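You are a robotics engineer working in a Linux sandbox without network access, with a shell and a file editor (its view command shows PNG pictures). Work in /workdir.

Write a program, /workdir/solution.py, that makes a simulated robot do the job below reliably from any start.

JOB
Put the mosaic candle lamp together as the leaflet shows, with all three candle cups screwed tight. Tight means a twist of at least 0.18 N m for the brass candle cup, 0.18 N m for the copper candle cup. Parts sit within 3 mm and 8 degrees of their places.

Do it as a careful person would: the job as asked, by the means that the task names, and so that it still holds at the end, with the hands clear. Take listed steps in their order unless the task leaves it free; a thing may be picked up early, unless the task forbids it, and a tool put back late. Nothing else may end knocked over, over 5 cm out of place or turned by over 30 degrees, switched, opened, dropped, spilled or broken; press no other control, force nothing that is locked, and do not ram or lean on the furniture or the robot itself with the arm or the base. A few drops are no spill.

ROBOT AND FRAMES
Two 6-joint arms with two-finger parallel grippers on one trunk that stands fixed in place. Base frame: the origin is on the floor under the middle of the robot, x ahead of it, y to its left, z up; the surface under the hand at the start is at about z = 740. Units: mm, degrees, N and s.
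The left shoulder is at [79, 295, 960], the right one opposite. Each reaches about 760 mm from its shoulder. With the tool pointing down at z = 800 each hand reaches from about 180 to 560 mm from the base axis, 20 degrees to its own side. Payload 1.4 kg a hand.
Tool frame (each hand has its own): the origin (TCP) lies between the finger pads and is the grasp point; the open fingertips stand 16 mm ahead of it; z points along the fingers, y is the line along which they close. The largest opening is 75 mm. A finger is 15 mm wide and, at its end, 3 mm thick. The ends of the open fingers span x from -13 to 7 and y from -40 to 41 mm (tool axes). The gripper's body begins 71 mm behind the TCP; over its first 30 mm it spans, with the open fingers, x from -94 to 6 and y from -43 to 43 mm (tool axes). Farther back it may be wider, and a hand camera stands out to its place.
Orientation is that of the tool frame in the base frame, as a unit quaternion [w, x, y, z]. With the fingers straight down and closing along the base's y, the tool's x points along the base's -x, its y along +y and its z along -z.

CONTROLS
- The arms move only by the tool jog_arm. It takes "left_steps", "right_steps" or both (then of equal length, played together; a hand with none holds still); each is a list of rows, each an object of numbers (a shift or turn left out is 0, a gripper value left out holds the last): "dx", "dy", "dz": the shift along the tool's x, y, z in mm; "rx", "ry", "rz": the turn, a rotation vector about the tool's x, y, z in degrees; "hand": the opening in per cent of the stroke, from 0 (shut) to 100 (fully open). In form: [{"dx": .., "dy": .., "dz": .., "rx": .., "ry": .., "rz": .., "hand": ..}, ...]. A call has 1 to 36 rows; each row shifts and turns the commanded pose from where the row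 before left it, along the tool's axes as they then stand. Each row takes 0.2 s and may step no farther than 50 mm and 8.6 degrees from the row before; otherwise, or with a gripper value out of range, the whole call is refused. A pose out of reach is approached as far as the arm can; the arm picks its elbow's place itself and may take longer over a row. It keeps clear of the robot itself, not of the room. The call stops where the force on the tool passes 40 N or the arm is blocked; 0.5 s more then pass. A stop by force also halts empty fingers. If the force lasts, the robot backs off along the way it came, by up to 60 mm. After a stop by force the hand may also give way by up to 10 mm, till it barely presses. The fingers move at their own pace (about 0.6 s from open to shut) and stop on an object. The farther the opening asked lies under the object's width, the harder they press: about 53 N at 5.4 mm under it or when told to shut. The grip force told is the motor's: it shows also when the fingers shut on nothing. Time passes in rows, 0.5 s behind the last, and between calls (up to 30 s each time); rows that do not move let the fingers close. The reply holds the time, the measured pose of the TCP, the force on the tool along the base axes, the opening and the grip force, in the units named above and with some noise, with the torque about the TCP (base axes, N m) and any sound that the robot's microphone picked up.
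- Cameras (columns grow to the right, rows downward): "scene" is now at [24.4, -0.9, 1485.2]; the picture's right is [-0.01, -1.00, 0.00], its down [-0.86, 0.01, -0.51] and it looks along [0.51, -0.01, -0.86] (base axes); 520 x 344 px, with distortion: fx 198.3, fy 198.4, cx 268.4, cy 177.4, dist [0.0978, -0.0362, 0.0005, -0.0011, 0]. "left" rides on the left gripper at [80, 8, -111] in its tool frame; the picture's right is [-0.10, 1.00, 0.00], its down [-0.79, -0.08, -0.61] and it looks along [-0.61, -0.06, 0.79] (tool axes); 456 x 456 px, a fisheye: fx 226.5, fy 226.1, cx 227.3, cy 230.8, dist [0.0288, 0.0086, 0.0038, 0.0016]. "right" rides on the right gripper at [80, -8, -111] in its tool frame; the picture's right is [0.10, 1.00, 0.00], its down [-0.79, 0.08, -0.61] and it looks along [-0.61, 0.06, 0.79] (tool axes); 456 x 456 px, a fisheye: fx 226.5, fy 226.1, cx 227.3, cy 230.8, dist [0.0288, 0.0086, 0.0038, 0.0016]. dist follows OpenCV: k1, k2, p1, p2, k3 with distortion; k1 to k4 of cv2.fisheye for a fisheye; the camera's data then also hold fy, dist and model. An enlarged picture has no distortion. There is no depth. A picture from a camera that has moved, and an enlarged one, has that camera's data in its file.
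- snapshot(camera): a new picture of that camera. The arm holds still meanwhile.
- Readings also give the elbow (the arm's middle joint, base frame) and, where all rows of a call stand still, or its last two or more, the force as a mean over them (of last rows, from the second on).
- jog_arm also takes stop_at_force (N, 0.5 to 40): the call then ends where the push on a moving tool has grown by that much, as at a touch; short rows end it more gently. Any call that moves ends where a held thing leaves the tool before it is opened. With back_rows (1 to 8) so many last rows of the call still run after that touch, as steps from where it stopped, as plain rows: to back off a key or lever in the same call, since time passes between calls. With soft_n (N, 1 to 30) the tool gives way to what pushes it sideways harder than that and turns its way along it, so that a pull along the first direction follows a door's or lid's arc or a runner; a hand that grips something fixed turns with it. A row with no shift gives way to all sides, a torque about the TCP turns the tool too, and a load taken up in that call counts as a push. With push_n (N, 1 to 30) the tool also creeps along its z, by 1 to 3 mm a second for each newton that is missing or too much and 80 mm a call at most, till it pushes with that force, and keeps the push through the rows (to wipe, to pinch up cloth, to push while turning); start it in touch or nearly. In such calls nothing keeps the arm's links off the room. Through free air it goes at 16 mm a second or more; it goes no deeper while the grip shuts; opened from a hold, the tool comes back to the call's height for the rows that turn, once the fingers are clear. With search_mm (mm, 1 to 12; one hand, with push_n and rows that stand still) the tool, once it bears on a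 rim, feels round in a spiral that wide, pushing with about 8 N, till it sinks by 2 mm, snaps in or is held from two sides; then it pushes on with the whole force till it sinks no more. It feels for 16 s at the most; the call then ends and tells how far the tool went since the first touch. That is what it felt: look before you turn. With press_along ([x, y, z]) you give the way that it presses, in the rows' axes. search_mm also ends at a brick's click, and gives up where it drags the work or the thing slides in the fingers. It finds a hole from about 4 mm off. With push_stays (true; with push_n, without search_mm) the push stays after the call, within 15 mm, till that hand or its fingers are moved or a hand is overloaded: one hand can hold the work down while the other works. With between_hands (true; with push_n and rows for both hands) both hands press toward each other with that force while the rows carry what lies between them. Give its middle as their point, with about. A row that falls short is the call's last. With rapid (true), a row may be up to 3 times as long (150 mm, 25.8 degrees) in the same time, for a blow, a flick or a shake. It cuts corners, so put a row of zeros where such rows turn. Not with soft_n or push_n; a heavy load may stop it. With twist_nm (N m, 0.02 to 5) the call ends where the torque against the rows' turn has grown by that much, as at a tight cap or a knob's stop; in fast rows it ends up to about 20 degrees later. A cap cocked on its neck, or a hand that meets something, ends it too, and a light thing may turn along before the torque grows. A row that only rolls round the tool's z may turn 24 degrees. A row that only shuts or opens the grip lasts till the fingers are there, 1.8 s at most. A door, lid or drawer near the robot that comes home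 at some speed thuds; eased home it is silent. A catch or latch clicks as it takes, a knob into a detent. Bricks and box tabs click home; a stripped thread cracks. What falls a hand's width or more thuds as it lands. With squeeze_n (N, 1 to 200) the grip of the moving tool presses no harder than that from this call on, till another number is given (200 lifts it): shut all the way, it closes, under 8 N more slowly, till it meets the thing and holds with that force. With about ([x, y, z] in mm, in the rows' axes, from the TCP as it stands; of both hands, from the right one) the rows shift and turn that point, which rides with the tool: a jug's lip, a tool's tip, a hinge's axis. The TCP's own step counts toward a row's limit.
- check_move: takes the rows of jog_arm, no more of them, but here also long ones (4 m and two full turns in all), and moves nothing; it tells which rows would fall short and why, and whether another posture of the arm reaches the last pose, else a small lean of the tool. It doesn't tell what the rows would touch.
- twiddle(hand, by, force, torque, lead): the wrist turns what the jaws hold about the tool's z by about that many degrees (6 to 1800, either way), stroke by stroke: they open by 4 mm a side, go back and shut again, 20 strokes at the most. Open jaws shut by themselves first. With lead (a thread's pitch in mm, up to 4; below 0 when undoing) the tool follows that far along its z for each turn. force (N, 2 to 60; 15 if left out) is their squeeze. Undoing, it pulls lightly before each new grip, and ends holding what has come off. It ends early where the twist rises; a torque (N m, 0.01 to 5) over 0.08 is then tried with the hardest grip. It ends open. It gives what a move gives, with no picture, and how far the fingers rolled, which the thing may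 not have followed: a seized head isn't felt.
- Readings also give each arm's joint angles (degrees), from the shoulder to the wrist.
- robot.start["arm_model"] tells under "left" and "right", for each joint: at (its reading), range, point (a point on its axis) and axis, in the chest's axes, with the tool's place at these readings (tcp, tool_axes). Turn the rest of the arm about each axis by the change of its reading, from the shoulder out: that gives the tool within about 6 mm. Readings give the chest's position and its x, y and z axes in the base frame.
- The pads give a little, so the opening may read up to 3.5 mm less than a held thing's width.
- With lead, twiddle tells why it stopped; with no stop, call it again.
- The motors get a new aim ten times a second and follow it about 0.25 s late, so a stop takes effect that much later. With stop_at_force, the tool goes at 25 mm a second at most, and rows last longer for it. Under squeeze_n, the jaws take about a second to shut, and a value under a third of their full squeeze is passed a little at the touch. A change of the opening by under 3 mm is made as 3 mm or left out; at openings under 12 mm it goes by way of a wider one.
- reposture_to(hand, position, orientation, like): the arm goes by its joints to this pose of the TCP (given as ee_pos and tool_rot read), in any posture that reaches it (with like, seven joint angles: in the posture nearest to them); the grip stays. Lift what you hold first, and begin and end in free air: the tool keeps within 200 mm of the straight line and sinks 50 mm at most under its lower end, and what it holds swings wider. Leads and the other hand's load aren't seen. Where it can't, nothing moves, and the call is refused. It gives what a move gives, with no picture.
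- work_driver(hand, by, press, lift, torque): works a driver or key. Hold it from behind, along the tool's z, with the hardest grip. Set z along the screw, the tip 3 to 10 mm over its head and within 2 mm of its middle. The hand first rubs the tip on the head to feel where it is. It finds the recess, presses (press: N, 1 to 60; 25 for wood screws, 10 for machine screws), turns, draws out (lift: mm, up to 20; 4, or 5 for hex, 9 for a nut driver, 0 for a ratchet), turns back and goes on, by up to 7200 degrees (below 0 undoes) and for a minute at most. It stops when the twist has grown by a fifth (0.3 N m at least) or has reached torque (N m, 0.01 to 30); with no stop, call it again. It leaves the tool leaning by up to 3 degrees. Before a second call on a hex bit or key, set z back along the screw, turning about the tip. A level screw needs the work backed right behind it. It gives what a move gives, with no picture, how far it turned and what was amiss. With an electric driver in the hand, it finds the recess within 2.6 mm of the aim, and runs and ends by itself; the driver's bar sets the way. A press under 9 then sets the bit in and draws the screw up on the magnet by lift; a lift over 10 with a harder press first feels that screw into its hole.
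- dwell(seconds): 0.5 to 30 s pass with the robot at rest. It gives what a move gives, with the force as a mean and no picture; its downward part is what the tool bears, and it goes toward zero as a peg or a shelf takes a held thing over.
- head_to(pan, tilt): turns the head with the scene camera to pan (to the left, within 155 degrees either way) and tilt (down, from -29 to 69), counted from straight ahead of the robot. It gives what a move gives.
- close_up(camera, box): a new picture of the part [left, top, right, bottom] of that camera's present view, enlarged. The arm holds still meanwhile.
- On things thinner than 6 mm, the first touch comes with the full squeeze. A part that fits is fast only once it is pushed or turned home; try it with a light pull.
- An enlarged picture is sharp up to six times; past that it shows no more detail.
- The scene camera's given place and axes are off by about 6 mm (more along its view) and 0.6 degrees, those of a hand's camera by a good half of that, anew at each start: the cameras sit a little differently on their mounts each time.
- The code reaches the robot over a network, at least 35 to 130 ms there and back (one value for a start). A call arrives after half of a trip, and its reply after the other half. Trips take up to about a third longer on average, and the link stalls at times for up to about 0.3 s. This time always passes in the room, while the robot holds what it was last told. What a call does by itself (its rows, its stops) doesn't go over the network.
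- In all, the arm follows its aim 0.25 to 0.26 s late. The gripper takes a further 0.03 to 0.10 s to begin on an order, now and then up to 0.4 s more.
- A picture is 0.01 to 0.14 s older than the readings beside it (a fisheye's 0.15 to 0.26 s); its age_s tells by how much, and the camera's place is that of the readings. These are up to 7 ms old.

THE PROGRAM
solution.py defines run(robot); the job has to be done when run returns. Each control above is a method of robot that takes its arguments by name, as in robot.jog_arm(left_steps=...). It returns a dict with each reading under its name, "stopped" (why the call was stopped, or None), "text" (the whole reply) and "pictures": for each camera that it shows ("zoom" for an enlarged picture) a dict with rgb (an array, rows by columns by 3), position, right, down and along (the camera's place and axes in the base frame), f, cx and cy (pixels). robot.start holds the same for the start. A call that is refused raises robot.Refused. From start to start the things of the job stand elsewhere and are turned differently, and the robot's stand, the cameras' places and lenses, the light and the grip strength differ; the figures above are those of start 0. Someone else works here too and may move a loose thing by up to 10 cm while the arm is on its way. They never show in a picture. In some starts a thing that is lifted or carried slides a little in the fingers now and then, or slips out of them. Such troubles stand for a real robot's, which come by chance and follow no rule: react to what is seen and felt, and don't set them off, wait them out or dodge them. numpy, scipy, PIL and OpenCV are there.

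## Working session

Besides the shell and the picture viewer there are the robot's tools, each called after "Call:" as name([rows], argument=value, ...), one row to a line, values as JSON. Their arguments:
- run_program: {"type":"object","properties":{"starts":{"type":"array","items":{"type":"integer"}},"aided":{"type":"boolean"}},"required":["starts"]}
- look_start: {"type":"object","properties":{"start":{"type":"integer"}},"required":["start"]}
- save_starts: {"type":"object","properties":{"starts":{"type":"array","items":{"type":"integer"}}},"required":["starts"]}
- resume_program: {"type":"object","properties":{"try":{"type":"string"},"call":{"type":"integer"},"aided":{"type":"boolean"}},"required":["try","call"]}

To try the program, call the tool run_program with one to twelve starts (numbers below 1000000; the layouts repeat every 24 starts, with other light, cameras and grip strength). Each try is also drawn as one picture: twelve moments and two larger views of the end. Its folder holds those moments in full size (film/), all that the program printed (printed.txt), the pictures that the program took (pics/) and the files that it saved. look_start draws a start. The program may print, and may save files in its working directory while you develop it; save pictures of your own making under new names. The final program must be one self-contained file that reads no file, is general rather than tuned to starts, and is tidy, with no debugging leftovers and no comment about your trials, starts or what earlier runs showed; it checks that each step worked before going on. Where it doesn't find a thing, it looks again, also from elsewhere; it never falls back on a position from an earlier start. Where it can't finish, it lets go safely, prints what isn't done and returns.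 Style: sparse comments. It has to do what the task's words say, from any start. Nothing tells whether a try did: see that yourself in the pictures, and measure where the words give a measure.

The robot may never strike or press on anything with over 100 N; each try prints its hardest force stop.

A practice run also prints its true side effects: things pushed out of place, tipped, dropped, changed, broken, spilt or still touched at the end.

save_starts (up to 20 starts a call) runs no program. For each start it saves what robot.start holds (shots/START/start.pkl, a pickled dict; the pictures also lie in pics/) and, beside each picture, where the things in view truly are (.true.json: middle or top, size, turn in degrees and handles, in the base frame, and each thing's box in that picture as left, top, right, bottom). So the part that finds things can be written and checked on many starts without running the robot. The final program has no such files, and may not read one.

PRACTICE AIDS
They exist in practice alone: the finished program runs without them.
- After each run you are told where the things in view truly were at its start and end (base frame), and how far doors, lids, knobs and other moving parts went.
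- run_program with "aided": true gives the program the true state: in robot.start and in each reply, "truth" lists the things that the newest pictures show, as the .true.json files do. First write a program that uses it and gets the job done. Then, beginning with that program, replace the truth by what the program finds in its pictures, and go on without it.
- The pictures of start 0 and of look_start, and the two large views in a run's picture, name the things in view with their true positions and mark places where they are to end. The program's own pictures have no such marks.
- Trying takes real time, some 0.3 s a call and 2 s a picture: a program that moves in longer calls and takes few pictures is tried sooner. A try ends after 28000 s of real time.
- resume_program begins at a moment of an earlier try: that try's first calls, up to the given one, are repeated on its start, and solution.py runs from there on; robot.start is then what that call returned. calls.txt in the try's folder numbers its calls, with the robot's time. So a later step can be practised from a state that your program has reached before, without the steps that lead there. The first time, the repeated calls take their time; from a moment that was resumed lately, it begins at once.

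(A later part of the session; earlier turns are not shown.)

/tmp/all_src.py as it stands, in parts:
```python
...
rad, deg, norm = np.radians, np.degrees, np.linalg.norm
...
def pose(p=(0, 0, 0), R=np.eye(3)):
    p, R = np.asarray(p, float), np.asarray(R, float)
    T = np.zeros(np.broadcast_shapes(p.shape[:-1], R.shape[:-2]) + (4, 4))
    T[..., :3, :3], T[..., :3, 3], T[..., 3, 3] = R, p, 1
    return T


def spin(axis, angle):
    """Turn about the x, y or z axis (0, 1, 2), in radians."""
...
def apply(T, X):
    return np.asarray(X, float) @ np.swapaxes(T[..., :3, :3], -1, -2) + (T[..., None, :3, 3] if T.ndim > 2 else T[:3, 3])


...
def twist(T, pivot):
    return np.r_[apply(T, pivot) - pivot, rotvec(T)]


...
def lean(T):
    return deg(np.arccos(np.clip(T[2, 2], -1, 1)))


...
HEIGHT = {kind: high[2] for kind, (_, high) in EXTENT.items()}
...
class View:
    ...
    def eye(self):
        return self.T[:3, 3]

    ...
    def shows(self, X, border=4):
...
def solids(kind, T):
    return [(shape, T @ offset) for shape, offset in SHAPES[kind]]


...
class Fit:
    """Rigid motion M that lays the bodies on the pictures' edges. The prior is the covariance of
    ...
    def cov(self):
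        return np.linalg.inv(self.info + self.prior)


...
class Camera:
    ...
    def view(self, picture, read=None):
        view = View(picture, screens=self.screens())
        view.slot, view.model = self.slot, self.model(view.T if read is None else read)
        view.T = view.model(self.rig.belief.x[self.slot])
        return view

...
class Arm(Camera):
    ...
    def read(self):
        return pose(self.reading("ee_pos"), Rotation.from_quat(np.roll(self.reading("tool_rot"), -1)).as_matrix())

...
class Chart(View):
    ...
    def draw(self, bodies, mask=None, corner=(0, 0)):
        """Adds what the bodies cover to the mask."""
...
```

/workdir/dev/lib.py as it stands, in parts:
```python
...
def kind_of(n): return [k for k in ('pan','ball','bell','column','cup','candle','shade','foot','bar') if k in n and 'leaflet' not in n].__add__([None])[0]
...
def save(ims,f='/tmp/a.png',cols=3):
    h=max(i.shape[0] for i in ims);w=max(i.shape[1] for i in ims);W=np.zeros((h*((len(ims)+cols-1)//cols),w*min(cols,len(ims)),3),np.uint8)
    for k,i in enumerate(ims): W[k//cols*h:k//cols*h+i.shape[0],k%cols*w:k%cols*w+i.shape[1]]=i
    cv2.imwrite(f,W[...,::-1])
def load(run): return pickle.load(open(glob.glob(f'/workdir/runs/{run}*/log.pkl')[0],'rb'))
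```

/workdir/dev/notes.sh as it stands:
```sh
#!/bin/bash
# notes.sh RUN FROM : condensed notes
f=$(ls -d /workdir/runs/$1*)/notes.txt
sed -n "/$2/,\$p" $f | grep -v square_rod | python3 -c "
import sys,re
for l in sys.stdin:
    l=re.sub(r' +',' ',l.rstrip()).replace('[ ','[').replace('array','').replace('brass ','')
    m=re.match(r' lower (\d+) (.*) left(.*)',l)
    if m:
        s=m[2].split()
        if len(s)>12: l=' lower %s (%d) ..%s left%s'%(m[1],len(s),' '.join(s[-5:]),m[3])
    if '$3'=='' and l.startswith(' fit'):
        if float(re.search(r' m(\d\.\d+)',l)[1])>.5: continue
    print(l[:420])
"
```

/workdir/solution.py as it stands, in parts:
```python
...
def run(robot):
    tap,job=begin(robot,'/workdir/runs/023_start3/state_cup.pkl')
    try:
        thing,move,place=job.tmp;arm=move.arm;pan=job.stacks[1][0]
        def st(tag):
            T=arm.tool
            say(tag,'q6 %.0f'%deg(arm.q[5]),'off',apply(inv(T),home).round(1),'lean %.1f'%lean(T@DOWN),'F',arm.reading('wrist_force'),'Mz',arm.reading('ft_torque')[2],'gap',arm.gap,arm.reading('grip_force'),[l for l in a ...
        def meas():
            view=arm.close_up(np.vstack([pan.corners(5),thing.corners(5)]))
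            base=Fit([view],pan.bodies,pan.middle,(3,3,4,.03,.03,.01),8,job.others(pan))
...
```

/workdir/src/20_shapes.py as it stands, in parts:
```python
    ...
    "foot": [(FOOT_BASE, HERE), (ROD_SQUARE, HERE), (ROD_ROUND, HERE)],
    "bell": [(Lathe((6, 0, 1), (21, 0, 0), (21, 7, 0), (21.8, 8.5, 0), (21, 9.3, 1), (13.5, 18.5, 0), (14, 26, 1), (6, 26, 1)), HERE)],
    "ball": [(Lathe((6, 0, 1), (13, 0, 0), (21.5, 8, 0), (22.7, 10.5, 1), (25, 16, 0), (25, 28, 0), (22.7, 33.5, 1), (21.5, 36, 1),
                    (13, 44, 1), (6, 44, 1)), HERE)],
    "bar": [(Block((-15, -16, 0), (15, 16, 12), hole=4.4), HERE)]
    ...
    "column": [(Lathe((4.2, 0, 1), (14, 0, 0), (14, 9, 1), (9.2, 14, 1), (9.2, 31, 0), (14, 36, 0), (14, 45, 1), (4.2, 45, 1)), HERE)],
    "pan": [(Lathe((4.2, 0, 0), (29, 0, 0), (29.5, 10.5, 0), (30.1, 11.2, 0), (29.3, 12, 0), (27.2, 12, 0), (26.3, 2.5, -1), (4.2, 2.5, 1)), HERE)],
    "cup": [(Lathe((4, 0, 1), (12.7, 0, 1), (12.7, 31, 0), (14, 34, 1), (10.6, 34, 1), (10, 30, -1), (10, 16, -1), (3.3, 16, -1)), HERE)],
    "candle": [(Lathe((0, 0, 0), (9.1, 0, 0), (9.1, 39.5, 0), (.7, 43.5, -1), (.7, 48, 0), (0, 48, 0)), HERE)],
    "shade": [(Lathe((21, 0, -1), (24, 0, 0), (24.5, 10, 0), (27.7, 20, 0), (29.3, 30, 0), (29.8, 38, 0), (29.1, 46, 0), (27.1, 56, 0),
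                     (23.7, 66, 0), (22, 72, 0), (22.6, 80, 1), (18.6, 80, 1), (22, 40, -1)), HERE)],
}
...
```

```bash
cd /workdir; dev/notes.sh 025 start | sed "s/\[('bell.*('pan'/pan/" | cut -c1-200
```

```text
start q6 94 off [0.2 -1.5 0.1] lean 0.6 F [0.1, 2.6, 6.0] Mz 0.03 gap 25.7 60.0 []
 meas m 0.96 0.97 [-1.94 0.67 9.37] lean 0.2 pan [294.63 99.55 846.64] lean 4.3
 LAMP [287.0, 5.0, 826.0] -96.0 0 pan, 7.0, 95.0, 114.0, 4), ('cup', 8.0, 96.0, 132.0, 4)]
eased q6 94 off [0.7 -0.4 0.3] lean 0.3 F [1.8, 0.9, 2.9] Mz -0.04 gap 25.7 59.8 []
 meas m 0.96 0.97 [-1.96 0.67 9.38] lean 0.3 pan [295.78 99.21 847.03] lean 4.6
 LAMP [287.0, 5.0, 826.0] -96.0 0 pan, 8.0, 95.0, 114.0, 4), ('cup', 9.0, 96.0, 132.0, 4)]
open q6 94 off [-0.8 2.9 0.4] lean 0.6 F [-0.8, 1.0, 0.5] Mz -0.01 gap 41.9 0.0 []
 meas m 0.92 0.96 [-1.54 0.79 9.35] lean 0.5 pan [295.77 98.79 852.6 ] lean 0.9
 LAMP [287.0, 5.0, 826.0] -96.0 0 pan, 8.0, 94.0, 120.0, 0), ('cup', 8.0, 94.0, 137.0, 0)]
[-152. 76.] 58
ready q6 107 off [-0.1 0.3 0.3] lean 0.1 F [1.0, 0.2, 0.0] Mz -0.03 gap 41.9 0.2 []
shut q6 106 off [0.1 0.9 0. ] lean 0.1 F [-0.2, 0.0, -0.5] Mz -0.03 gap 26.7 15.6 []
turn0 q6 -105 off [-3.3 -0.2 -1.1] lean 0.9 F [0.4, -0.3, 1.2] Mz 0.05 gap 26.7 15.8 []
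back q6 106 off [1.5 1.2 -1. ] lean 0.4 F [2.6, -0.2, -0.4] Mz -0.04 gap 41.6 0.1 []
 meas m 0.92 0.91 [-1.75 0.26 8.94] lean 0.8 pan [296.7 98.47 852.92] lean 0.9
 LAMP [287.0, 5.0, 826.0] -96.0 0 pan, 10.0, 94.0, 120.0, 0), ('cup', 10.0, 94.0, 137.0, 0)]
shut q6 106 off [1.3 1.7 -0.8] lean 0.5 F [-0.5, -0.1, -0.7] Mz -0.03 gap 26.4 15.0 []
turn1 q6 -105 off [-1.9 -0.4 -1.2] lean 0.6 F [1.9, 0.2, 0.2] Mz 0.08 gap 26.1 13.7 []
back q6 106 off [1.1 0.7 -0.4] lean 0.4 F [2.4, -1.1, 0.0] Mz -0.03 gap 41.9 0.2 []
 meas m 0.92 0.95 [-1.68 0.14 8.18] lean 0.8 pan [297.35 99.27 853.31] lean 1.0
 LAMP [287.0, 5.0, 826.0] -96.0 0 pan, 10.0, 94.0, 120.0, 0), ('cup', 10.0, 94.0, 136.0, 0)]
shut q6 106 off [1.1 1.5 -0.3] lean 0.4 F [-0.4, 1.7, 0.7] Mz -0.04 gap 26.7 16.4 []
turn2 q6 -106 off [-2.5 -0.2 -1. ] lean 0.5 F [1.8, -0.8, 1.1] Mz 0.03 gap 26.7 15.9 []
back q6 107 off [0.9 0.7 -0.5] lean 0.5 F [0.2, -1.6, -0.4] Mz 0.0 gap 41.6 0.0 []
 meas m 0.93 0.91 [-1.63 0.15 7.55] lean 0.8 pan [297.18 98.98 853.24] lean 0.8
 LAMP [287.0, 5.0, 826.0] -96.0 0 pan, 10.0, 94.0, 120.0, 0), ('cup', 10.0, 94.0, 136.0, 0)]
shut q6 107 off [1.1 1.1 0.1] lean 0.4 F [0.2, 0.0, -0.3] Mz -0.03 gap 26.1 14.6 []
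turn3 q6 -105 off [-1.2 0.2 -0.3] lean 0.7 F [1.6, -0.8, 1.5] Mz 0.06 gap 26.1 14.2 []
back q6 107 off [0.5 0.7 0.1] lean 0.4 F [2.5, -1.1, 0.3] Mz -0.05 gap 42.2 0.0 []
 meas m 0.94 0.87 [-1.8 0.12 6.9 ] lean 0.6 pan [296.37 99.36 853.06] lean 0.9
 LAMP [287.0, 5.0, 826.0] -96.0 0 pan, 9.0, 94.0, 120.0, 0), ('cup', 9.0, 94.0, 135.0, 0)]
shut q6 107 off [0.6 1. 0.2] lean 0.4 F [-1.3, 0.6, 0.0] Mz -0.06 gap 26.7 16.5 []
turn4 q6 -105 off [-1.8 -2. -1.3] lean 1.2 F [2.2, -0.9, 0.2] Mz 0.06 gap 26.7 10.7 []
back q6 107 off [1.5 0.7 -0.1] lean 0.6 F [1.6, -1.1, -0.4] Mz -0.03 gap 41.6 0.0 []
 meas m 0.94 0.89 [-1.92 0.35 6.67] lean 0.7 pan [301.41 98.28 853.5 ] lean 0.9
 LAMP [287.0, 5.0, 826.0] -96.0 0 pan, 14.0, 93.0, 120.0, 0), ('cup', 14.0, 93.0, 135.0, 0)]
shut q6 107 off [1.4 2. 0.2] lean 0.6 F [1.6, 0.0, 1.0] Mz 0.01 gap 26.4 16.4 []
turn5 q6 -105 off [-5.5 1. 0.5] lean 1.6 F [2.5, -0.5, 1.0] Mz 0.14 gap 26.7 12.7 []
back q6 107 off [0.5 0.1 -0.1] lean 0.4 F [0.3, -0.2, -0.5] Mz -0.01 gap 41.9 0.1 []
 meas m 0.93 0.85 [-1.81 0.04 6.42] lean 0.6 pan [294.56 98.82 853.68] lean 0.7
 LAMP [287.0, 5.0, 826.0] -96.0 0 pan, 7.0, 94.0, 120.0, 0), ('cup', 8.0, 94.0, 135.0, 0)]
CHECKPOINT snug call 652
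hard q6 107 off [0.4 -0.4 -0. ] lean 0.4 F [0.4, -0.2, -0.3] Mz -0.03 gap 25.7 60.1 []
tw5 q6 104 off [1. 3. 0.1] lean 0.9 F [-1.4, 1.1, 0.4] Mz 0.2 gap 25.7 59.9 []
tw10 q6 99 off [1.9 6.5 0.3] lean 1.6 F [0.0, 0.8, -0.5] Mz 0.3 gap 25.7 59.9 []
tw15 q6 95 off [2.4 7. 0.4] lean 1.7 F [0.4, 2.1, 0.6] Mz 0.4 gap 25.7 60.0 []
tw20 q6 90 off [3.5 7.4 0.2] lean 1.7 F [-0.5, 0.1, -0.2] Mz 0.46 gap 25.7 60.1 []
tw25 q6 86 off [4.3 7.8 0.3] lean 1.8 F [0.3, 2.3, -0.4] Mz 0.6 gap 25.7 60.2 []
tw30 q6 82 off [5.1 8.3 0. ] lean 1.8 F [1.9, 0.8, 0.4] Mz 0.69 gap 25.7 60.2 []
tw35 q6 77 off [5.4 8.2 -0.2] lean 1.8 F [1.8, 2.3, 0.3] Mz 0.76 gap 25.7 59.6 []
tw40 q6 73 off [6.2 8.3 -0.5] lean 2.3 F [1.9, 3.1, -0.8] Mz 0.87 gap 25.7 60.0 []
tw45 q6 67 off [6.4 6.8 0.1] lean 2.1 F [-0.2, 1.1, 0.2] Mz 0.59 gap 26.1 59.9 []
tw50 q6 61 off [6.6 5.6 -0.5] lean 1.9 F [-0.2, 1.1, 0.2] Mz 0.49 gap 26.1 60.2 []
tw55 q6 55 off [7.3 4.2 -0.6] lean 2.3 F [0.3, 2.2, 0.3] Mz 0.27 gap 25.7 59.6 []
tw60 q6 51 off [8.3 3.6 -0.5] lean 2.1 F [1.3, 2.1, 0.6] Mz 0.47 gap 25.7 60.0 []
tw65 q6 48 off [9.6 3.5 -0.5] lean 2.7 F [1.4, 2.7, 1.2] Mz 0.57 gap 25.7 59.6 []
 fit 0667_19_meas cup m0.36 n 250 s8 [6.93 -3.64 1.22 0.04 -0.18 0. ]
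 meas m 0.36 0.87 [0.68 -2.19 4.15] lean 0.4 pan [303.07 95.83 855.22] lean 0.2
 LAMP [287.0, 4.0, 826.0] -96.0 0 pan, 21.0, 93.0, 120.0, 0), ('cup', 21.0, 93.0, 135.0, 0)]
open q6 44 off [2.8 1.6 0. ] lean 1.2 F [-1.0, 0.0, 0.7] Mz 0.05 gap 41.6 0.1 []
 meas m 0.91 0.85 [-0.29 1.71 6.03] lean 0.7 pan [305.16 97.23 853.48] lean 0.8
 LAMP [287.0, 4.0, 826.0] -96.0 0 pan, 17.0, 94.0, 120.0, 0), ('cup', 18.0, 94.0, 135.0, 0)]
TIMES total 243 cpu 4 {'close_up': (11, 11), 'jog_arm': (49, 230)}
```

```bash
cd /workdir; python3 - <<'EOF'
import sys; sys.path.insert(0,'dev')
from lib import *
L=load('025')
print(L[-1][2].keys())
print(L[-4][2]['text'])
for i,(n,a,r) in enumerate(L):
    ex=[l for l in r['text'].split('\n') if not l.startswith(('left_','right_','chest','head','time'))]
    if n=='jog_arm' and ex: print(i,ex)
print([t for t in L[-1][2]['truth'] if 'cup' in t['name'] or 'pan' in t['name']][:3])
from PIL import Image
print(Image.open('runs/025_start3/film.png').size)
EOF
```

```text
dict_keys(['stopped', 'text', '3.34 times; it has an f, cx and cy of its own', 'truth', 'pictures'])
time: 955.7
left_ee_pos: [307.6, 104.0, 884.7]
left_tool_rot: [-0.006, -0.126, 0.992, 0.021]
left_wrist_force: [1.4, 2.7, 1.2]
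left_mean force: [1.59, 3.15, 0.42]
left_ft_torque: [-0.04, 0.04, 0.57]
left_finger_gap: 25.7
left_grip_force: 59.6
left_joint angles: [33.2, 21.0, 0.0, 101.7, 59.4, 91.4, 47.7]
left_elbow: [156.1, 237.1, 1205.9]
right_ee_pos: [238.9, -462.2, 1042.1]
right_tool_rot: [0.12, 0.403, 0.906, -0.042]
right_wrist_force: [0.4, -0.7, -0.8]
right_mean force: [-0.11, 0.14, -0.07]
right_ft_torque: [-0.01, 0.01, -0.01]
right_finger_gap: 41.9
right_grip_force: 0.0
right_joint angles: [-43.0, -8.9, 0.0, 97.8, 76.4, 90.1, 4.9]
right_elbow: [44.9, -285.9, 1221.1]
left joints allow a turn about the tool's z of: [170.0, -70.0]
chest position: [0.0, -0.1, 959.9]
chest axes: [[1.0, 0.0, -0.0001], [0.0, 1.0, 0.0], [0.0001, 0.0, 1.0]]
head pan, tilt: [0.1, 58.0]
2 ["left joints allow a turn about the tool's z of: [220.0, -20.0]"]
4 ["left joints allow a turn about the tool's z of: [220.0, -20.0]"]
6 ["left joints allow a turn about the tool's z of: [220.0, -20.0]"]
7 ["left joints allow a turn about the tool's z of: [220.0, -20.0]"]
8 ["left joints allow a turn about the tool's z of: [220.0, -20.0]"]
9 ["left joints allow a turn about the tool's z of: [220.0, -20.0]"]
10 ["left joints allow a turn about the tool's z of: [220.0, -20.0]"]
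11 ["left joints allow a turn about the tool's z of: [230.0, -10.0]"]
12 ["left joints allow a turn about the tool's z of: [230.0, -10.0]"]
13 ["left joints allow a turn about the tool's z of: [230.0, -10.0]"]
14 ["left joints allow a turn about the tool's z of: [230.0, -10.0]"]
15 ["left joints allow a turn about the tool's z of: [10.0, -230.0]"]
16 ["left joints allow a turn about the tool's z of: [10.0, -230.0]"]
17 ["left joints allow a turn about the tool's z of: [230.0, -10.0]"]
19 ["left joints allow a turn about the tool's z of: [230.0, -10.0]"]
20 ["left joints allow a turn about the tool's z of: [10.0, -230.0]"]
21 ["left joints allow a turn about the tool's z of: [10.0, -230.0]"]
22 ["left joints allow a turn about the tool's z of: [230.0, -10.0]"]
24 ["left joints allow a turn about the tool's z of: [230.0, -10.0]"]
25 ["left joints allow a turn about the tool's z of: [10.0, -230.0]"]
26 ["left joints allow a turn about the tool's z of: [10.0, -230.0]"]
27 ["left joints allow a turn about the tool's z of: [230.0, -10.0]"]
29 ["left joints allow a turn about the tool's z of: [230.0, -10.0]"]
30 ["left joints allow a turn about the tool's z of: [10.0, -230.0]"]
31 ["left joints allow a turn about the tool's z of: [10.0, -230.0]"]
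32 ["left joints allow a turn about the tool's z of: [230.0, -10.0]"]
34 ["left joints allow a turn about the tool's z of: [230.0, -10.0]"]
35 ["left joints allow a turn about the tool's z of: [10.0, -230.0]"]
36 ["left joints allow a turn about the tool's z of: [10.0, -230.0]"]
37 ["left joints allow a turn about the tool's z of: [230.0, -10.0]"]
39 ["left joints allow a turn about the tool's z of: [230.0, -10.0]"]
40 ["left joints allow a turn about the tool's z of: [10.0, -230.0]"]
41 ["left joints allow a turn about the tool's z of: [10.0, -230.0]"]
42 ["left joints allow a turn about the tool's z of: [230.0, -10.0]"]
44 ["left joints allow a turn about the tool's z of: [230.0, -10.0]"]
45 ["left joints allow a turn about the tool's z of: [230.0, -10.0]"]
46 ["left joints allow a turn about the tool's z of: [220.0, -20.0]"]
47 ["left joints allow a turn about the tool's z of: [220.0, -20.0]"]
48 ["left joints allow a turn about the tool's z of: [210.0, -30.0]"]
49 ["left joints allow a turn about the tool's z of: [210.0, -30.0]"]
50 ["left joints allow a turn about the tool's z of: [200.0, -40.0]"]
51 ["left joints allow a turn about the tool's z of: [200.0, -40.0]"]
52 ["left joints allow a turn about the tool's z of: [190.0, -50.0]"]
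53 ["left joints allow a turn about the tool's z of: [190.0, -50.0]"]
54 ["left joints allow a turn about the tool's z of: [180.0, -60.0]"]
55 ["left joints allow a turn about the tool's z of: [180.0, -60.0]"]
56 ["left joints allow a turn about the tool's z of: [170.0, -70.0]"]
57 ["left joints allow a turn about the tool's z of: [170.0, -70.0]"]
59 ["left joints allow a turn about the tool's z of: [170.0, -70.0]"]
[{'name': 'drip pan', 'centre': [287.0, 5.0, 905.0], 'size': [60.0, 60.0, 13.0], 'yaw': 151.0, 'tilt': 0, 'foot_top_z': [899.0, 912.0]}, {'name': 'drip pan', 'centre': [269.0, -88.0, 861.0], 'size': [60.0, 60.0, 13.0], 'yaw': 98.0, 'tilt': 0, 'foot_top_z': [854.0, 867.0]}, {'name': 'drip pan', 'centre': [304.0, 98.0, 860.0], 'size': [60.0, 60.0, 13.0], 'yaw': 6.0, 'tilt': 0, 'foot_top_z': [854.0, 867.0]}]
(1280, 1000)
```

View /workdir/runs/025_start3/film.png

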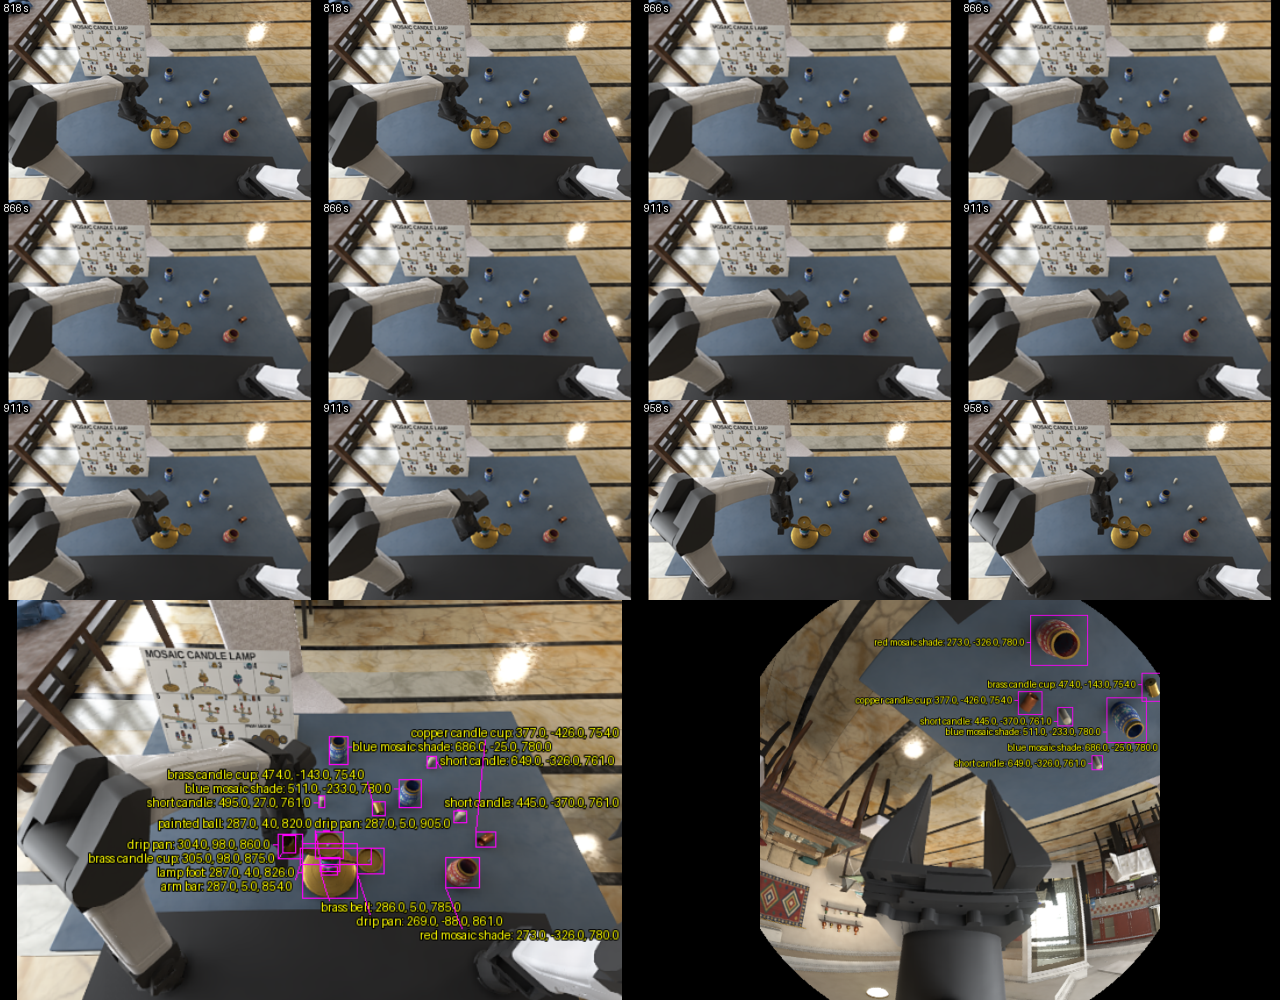

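```bash
cd /workdir; python3 - <<'EOF'
import sys; sys.path.insert(0,'dev')
from lib import *
import collections,json
S=collections.defaultdict(collections.Counter)
for run in ('025','023','020'):
  for n,a,r in load(run):
    for t in r.get('truth') or []:
        S[t['name']][(tuple(t['size']),t.get('tilt'),tuple(t.get('foot_top_z',())))]+=1
for k,v in S.items(): print(k,v.most_common(4))
EOF
cat dev/proffit.py
```

```text
lamp foot [(((144.0, 144.0, 173.0), 0, (740.0, 912.0)), 641), (((144.0, 144.0, 173.0), 0, (740.0, 913.0)), 25), (((144.0, 144.0, 173.0), 1, (740.0, 915.0)), 5), (((144.0, 144.0, 173.0), 1, (740.0, 916.0)), 3)]
brass bell [(((42.0, 42.0, 26.0), 0, (772.0, 798.0)), 503), (((42.0, 42.0, 26.0), 0, (740.0, 766.0)), 118), (((42.0, 42.0, 26.0), 1, (926.0, 953.0)), 4), (((42.0, 42.0, 26.0), 1, (929.0, 956.0)), 3)]
painted ball [(((50.0, 50.0, 44.0), 0, (798.0, 842.0)), 434), (((50.0, 50.0, 44.0), 0, (740.0, 784.0)), 193), (((50.0, 50.0, 44.0), 1, (926.0, 972.0)), 3), (((50.0, 50.0, 44.0), 0, (923.0, 967.0)), 3)]
arm bar [(((222.0, 32.0, 25.0), 0, (842.0, 867.0)), 340), (((222.0, 32.0, 25.0), 0, (740.0, 765.0)), 260), (((222.0, 32.0, 25.0), 0, (841.0, 868.0)), 14), (((222.0, 32.0, 25.0), 4, (834.0, 876.0)), 5)]
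drip pan [(((60.0, 60.0, 13.0), 0, (740.0, 753.0)), 1304), (((60.0, 60.0, 13.0), 0, (854.0, 867.0)), 376), (((60.0, 60.0, 13.0), 0, (899.0, 912.0)), 160), (((60.0, 60.0, 13.0), 0, (854.0, 868.0)), 26)]
short candle [(((18.0, 18.0, 43.0), 0, (740.0, 783.0)), 2005)]
blue mosaic shade [(((60.0, 57.0, 80.0), 0, (740.0, 820.0)), 1356)]
red mosaic shade [(((60.0, 57.0, 80.0), 0, (740.0, 820.0)), 678)]
brass candle cup [(((28.0, 28.0, 34.0), 88, (739.0, 768.0)), 1202), (((28.0, 28.0, 34.0), 0, (858.0, 892.0)), 19), (((28.0, 28.0, 34.0), 85, (734.0, 773.0)), 17), (((28.0, 28.0, 34.0), 0, (740.0, 774.0)), 17)]
copper candle cup [(((28.0, 28.0, 34.0), 88, (739.0, 768.0)), 128)]
brass column [(((28.0, 28.0, 45.0), 0, (740.0, 785.0)), 316), (((28.0, 28.0, 45.0), 0, (854.0, 899.0)), 197), (((28.0, 28.0, 45.0), 0, (926.0, 971.0)), 4), (((28.0, 28.0, 45.0), 1, (935.0, 981.0)), 3)]
leaflet [(((420.0, 193.0, 265.0), 0, (740.0, 1005.0)), 28)]
from lib import *
from scipy.optimize import minimize
def collect(kind,minscale):
    out=[]
    for run in ['005_start3','008_start2','008_start4','009_start4','009_start17']:
        log=load(run);tr=log[0][2]['truth']
        for i,(n,k,r) in enumerate(log):
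            if n=='close_up' and k['camera']!='scene':
                v=View(r['pictures']['zoom'])
                for c in tr:
                    X=np.array([c['centre']],float)
                    if kind_of(c['name'])==kind and v.shows(X,70)[0] and v.f/norm(X[0]-v.eye)>minscale: out.append((v,c,run,i))
    return out
def score(v,sh,T):
    E=outline(v,[(sh,T)]);U,a=imaged(v,E);o,c=v.probe(U,a,4);return (c*np.exp(-(o/1.2)**2)).mean()
def run(kind,make,p0,minscale):
    obs=[];sh=make(p0)
    for v,c,run,i in collect(kind,minscale):
        Ts=[true_pose(c)] if kind!='cup' else [pose([*c['centre'][:2],753.3])@spin(2,rad(c['yaw']+a))@spin(1,rad(88))@up(-17) for a in range(0,360,20)]
        fs=[(Fit([v],[(sh,T)],c['centre'],(8,8,8,.04,.04,.15),22),T) for T in Ts];f,T=max(fs,key=lambda f:f[0].match)
        if f.match>.5: obs.append([v,f.M@T]);print(run,i,'%.2f'%f.match,end='; ')
    p=np.array(p0,float)
    for step in (.5,.3,.2,.1):
        for k in range(len(p)):
            def tot(p):
                sh=make(p);return np.mean([score(v,sh,T) for v,T in obs])
            c=[p+np.eye(len(p))[k]*d*step for d in (-2,-1,0,1,2)];p=max(c,key=tot)
        sh=make(p);ms=[]
        for o in obs: f=Fit([o[0]],[(sh,o[1])],apply(o[1],[0,0,20]),(2,2,1,.02,.02,.02));o[1]=f.M@o[1];ms.append(f.match)
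        print('\n',p,np.mean(ms).round(3))
    obs.sort(key=lambda o:-o[0].f/norm(o[0].eye-o[1][:3,3]))
    save([draw(v,[(sh,T)],sc=1.2) for v,T in obs[:6]],f'/tmp/{kind}.png')
if __name__=='__main__':
    run('cup',lambda p:Lathe((p[0],0,1),(p[1],0,1),(p[1],p[2],0),(p[3],34,1),(p[4],34,1),(10,30,-1),(10,16,-1),(3.3,16,-1)),[3.8,12.8,30.5,14,11],1.9)
    run('shade',lambda p:Lathe((21,0,0),(p[0],0,0),(p[1],10,0),(p[2],20,0),(p[3],30,0),(p[4],38,0),(p[5],46,0),(p[6],56,0),(p[7],66,0),(p[8],p[9],0),(p[10],80,1),(p[11],80,1),(22,40,-1)),[24,24,27.3,29.3,29.8,29,27,24.3,22.5,72,22.6,18.3],1.8)
```

```bash
cd /workdir; cat > dev/scalefit.py <<'EOF'
from lib import *
import collections
def views(runs,state):
    job,_=pickle.load(open(state,'rb'));rig=job.rig
    for run in runs:
        L=load(run);last=L[0][2]
        for i,(n,a,r) in enumerate(L):
            if 'left_ee_pos' in r: last=r
            if n=='close_up' and a['camera']!='scene':
                rig.reply=last;arm=[x for x in rig.arms if x.name==a['camera']][0]
                yield run,i,arm,arm.view(r['pictures']['zoom']),r.get('truth') or []
def collect(runs,state):
    out=[]
    for run,i,arm,v,tr in views(runs,state):
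        T=[]
        for t in tr:
            k=kind_of(t['name'])
            if k is None: continue
            if t['tilt']<=1:
                z=t['foot_top_z'][0];z=min((740,772,798,842,854,899,857.7,902.7,z+1.6),key=lambda s:abs(s-z))
                T.append((k,pose([*t['centre'][:2],z])@spin(2,rad(t['yaw'])),t['tilt']==0 and abs(z-t['foot_top_z'][0])<1.2))
        for k,P,ok in T:
            mid=apply(P,[0,0,min(HEIGHT[k]/2,20)])
            if ok and norm(mid-v.eye)<290 and v.shows(mid[None],60)[0]:
                oth=[b for kk,PP,_ in T if PP is not P for b in solids(kk,PP)]
                f=Fit([v],solids(k,P),mid,(4,4,5,.015,.015,.03 if k=='bar' else .002),7,oth)
                if f.match>.55 and f.count>120:
                    d=twist(f.M,mid);h=v.eye[2]-mid[2]
                    if h>60: out.append((run,i,k,100*d[2]/h,100*np.sqrt(f.cov[2,2])/h,f.match,P[2,3]))
    return out
if __name__=='__main__':
    out=collect(['020','023','025'],'/workdir/runs/023_start3/state_cup.pkl')
    D=collections.defaultdict(list)
    for o in out: D[o[2],o[6]>741].append(o[3:6])
    for k,v in sorted(D.items()): v=np.array(v);print(k,len(v),'med %.2f sd %.2f'%(np.median(v[:,0]),v[:,0].std()),'formal %.2f'%np.median(v[:,1]),'m %.2f'%v[:,2].mean())
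    kinds=sorted({o[2] for o in out});vs=sorted({o[:2] for o in out})
    A=[];b=[]
    for o in out:
        w=1/np.hypot(o[4]*2,.25);r=np.zeros(len(kinds)+len(vs));r[kinds.index(o[2])]=w;r[len(kinds)+vs.index(o[:2])]=w;A.append(r);b.append(o[3]*w)
    for j in range(len(vs)): r=np.zeros(len(kinds)+len(vs));r[len(kinds)+j]=1/.6;A.append(r);b.append(0)
    x=np.linalg.lstsq(np.array(A),np.array(b),rcond=None)[0];print(dict(zip(kinds,x.round(2))))
EOF
cd dev; time python3 scalefit.py
```

```text
('ball', np.False_) 3 med 0.79 sd 0.09 formal 0.07 m 0.82
('ball', np.True_) 4 med 0.91 sd 0.21 formal 0.28 m 0.90
('bar', np.False_) 3 med 0.03 sd 0.20 formal 0.48 m 0.84
('bar', np.True_) 7 med -0.59 sd 1.19 formal 0.42 m 0.70
('bell', np.False_) 4 med -0.91 sd 0.35 formal 0.10 m 0.89
('candle', np.False_) 2 med -0.07 sd 0.02 formal 0.47 m 1.00
('column', np.False_) 4 med 0.16 sd 0.16 formal 0.15 m 0.81
('column', np.True_) 2 med 0.19 sd 0.38 formal 0.62 m 0.85
('cup', np.False_) 4 med 1.17 sd 0.31 formal 0.15 m 0.85
('cup', np.True_) 5 med 1.87 sd 0.29 formal 0.17 m 0.86
('foot', np.False_) 3 med 0.02 sd 0.22 formal 0.21 m 0.87
('pan', np.False_) 14 med -0.92 sd 0.33 formal 0.17 m 0.87
('pan', np.True_) 16 med -0.65 sd 0.38 formal 0.23 m 0.91
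('shade', np.False_) 2 med 1.05 sd 0.08 formal 0.17 m 0.96
{'ball': np.float64(0.98), 'bar': np.float64(-0.64), 'bell': np.float64(-0.83), 'candle': np.float64(-0.07), 'column': np.float64(0.17), 'cup': np.float64(1.46), 'foot': np.float64(0.04), 'pan': np.float64(-0.7), 'shade': np.float64(1.06)}
real	0m8.738s
user	0m8.598s
sys	0m0.637s
```

```bash
cd /workdir; cp src/20_shapes.py /tmp/20_old.py; python3 - <<'EOF'
s=open('src/20_shapes.py').read()
s=s.replace('(6, 0, 1), (21, 0, 0), (21, 7, 0), (21.8, 8.5, 0), (21, 9.3, 1), (13.5, 18.5, 0), (14, 26, 1), (6, 26, 1)','(6, 0, 1), (20.8, 0, 0), (20.8, 7, 0), (21.6, 8.5, 0), (20.8, 9.3, 1), (13.4, 18.5, 0), (13.9, 26, 1), (6, 26, 1)')
s=s.replace('(13, 0, 0), (21.5, 8, 0), (22.7, 10.5, 1), (25, 16, 0), (25, 28, 0), (22.7, 33.5, 1), (21.5, 36, 1),\n                    (13, 44, 1)','(13.1, 0, 0), (21.7, 8, 0), (22.9, 10.5, 1), (25.2, 16, 0), (25.2, 28, 0), (22.9, 33.5, 1), (21.7, 36, 1),\n                    (13.1, 44, 1)')
s=s.replace('(29, 0, 0), (29.5, 10.5, 0), (30.1, 11.2, 0), (29.3, 12, 0), (27.2, 12, 0), (26.3, 2.5, -1)','(28.8, 0, 0), (29.3, 10.5, 0), (29.9, 11.2, 0), (29.1, 12, 0), (27, 12, 0), (26.1, 2.5, -1)')
s=s.replace('(12.7, 0, 1), (12.7, 31, 0), (14, 34, 1), (10.6, 34, 1)','(12.9, 0, 1), (12.9, 31, 0), (14.2, 34, 1), (10.8, 34, 1)')
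s=s.replace('(24, 0, 0), (24.5, 10, 0), (27.7, 20, 0), (29.3, 30, 0), (29.8, 38, 0), (29.1, 46, 0), (27.1, 56, 0),\n                     (23.7, 66, 0), (22, 72, 0), (22.6, 80, 1), (18.6, 80, 1)','(24.2, 0, 0), (24.7, 10, 0), (28, 20, 0), (29.6, 30, 0), (30.1, 38, 0), (29.4, 46, 0), (27.4, 56, 0),\n                     (23.9, 66, 0), (22.2, 72, 0), (22.8, 80, 1), (18.8, 80, 1)')
open('src/20_shapes.py','w').write(s)
EOF
diff /tmp/20_old.py src/20_shapes.py | grep -c '^>'; cd dev; python3 scalefit.py; python3 - <<'EOF'
from scalefit import *
ims=[]
for run,i,arm,v,tr in views(['025'],'/workdir/runs/023_start3/state_cup.pkl'):
    c=[t for t in tr if 'cup' in t['name'] and t['centre'][2]>800][0]
    P=pose([*c['centre'][:2],c['centre'][2]-17-5]);C=P@up(5)
    base=Fit([v],solids('pan',P),P[:3,3],(3,3,4,.03,.03,.01),8,solids('cup',C));P=base.M@P
    cup=Fit([v],solids('cup',P@up(5)),P[:3,3],(2,2,4,.03,.03,.01),6,solids('pan',P));C=cup.M@P@up(5)
    print(i,'%.2f %.2f'%(base.match,cup.match),(inv(P)@C)[:3,3],lean(inv(P)@C).round(1),P[2,3].round(1))
    if i in(1,18,43): ims.append(draw(v,solids('pan',P)+solids('cup',C),sc=1.3))
save(ims)
EOF
```

```text
7
('ball', np.False_) 3 med 0.01 sd 0.10 formal 0.08 m 0.79
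('ball', np.True_) 4 med 0.14 sd 0.23 formal 0.28 m 0.90
('bar', np.False_) 3 med 0.03 sd 0.20 formal 0.48 m 0.84
('bar', np.True_) 7 med -0.59 sd 1.21 formal 0.42 m 0.70
('bell', np.False_) 4 med 0.05 sd 0.27 formal 0.10 m 0.92
('candle', np.False_) 2 med -0.07 sd 0.02 formal 0.47 m 1.00
('column', np.False_) 4 med 0.16 sd 0.16 formal 0.15 m 0.81
('column', np.True_) 2 med 0.19 sd 0.39 formal 0.62 m 0.85
('cup', np.False_) 4 med -0.09 sd 0.23 formal 0.15 m 0.84
('cup', np.True_) 5 med 0.75 sd 0.27 formal 0.18 m 0.86
('foot', np.False_) 3 med 0.02 sd 0.22 formal 0.21 m 0.87
('pan', np.False_) 14 med -0.30 sd 0.33 formal 0.17 m 0.87
('pan', np.True_) 16 med -0.02 sd 0.39 formal 0.23 m 0.91
('shade', np.False_) 2 med 0.36 sd 0.02 formal 0.16 m 0.95
{'ball': np.float64(0.22), 'bar': np.float64(-0.67), 'bell': np.float64(0.1), 'candle': np.float64(-0.07), 'column': np.float64(0.17), 'cup': np.float64(0.28), 'foot': np.float64(0.03), 'pan': np.float64(-0.09), 'shade': np.float64(0.36)}
1 0.94 0.97 [-0.1  -0.59  7.33] 0.3 847.5
3 0.93 0.97 [-0.1  -0.6   7.35] 0.2 847.9
5 0.91 0.97 [-0.23 -0.23  7.28] 0.2 853.4
18 0.92 0.92 [ 0.06 -0.38  6.77] 0.3 853.8
23 0.92 0.92 [ 0.2  -0.34  6.09] 0.5 854.2
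28 0.94 0.92 [ 0.19 -0.24  5.38] 0.4 854.1
33 0.92 0.86 [ 0.18 -0.4   4.78] 0.2 853.9
38 0.94 0.89 [ 0.1  -0.43  4.34] 0.2 854.4
43 0.93 0.84 [ 0.26 -0.42  4.23] 0.3 854.5
58 0.92 0.87 [-0.11  0.03  4.11] 0.2 853.9
60 0.74 0.85 [-1.41 -0.67  6.56] 1.5 851.6
```

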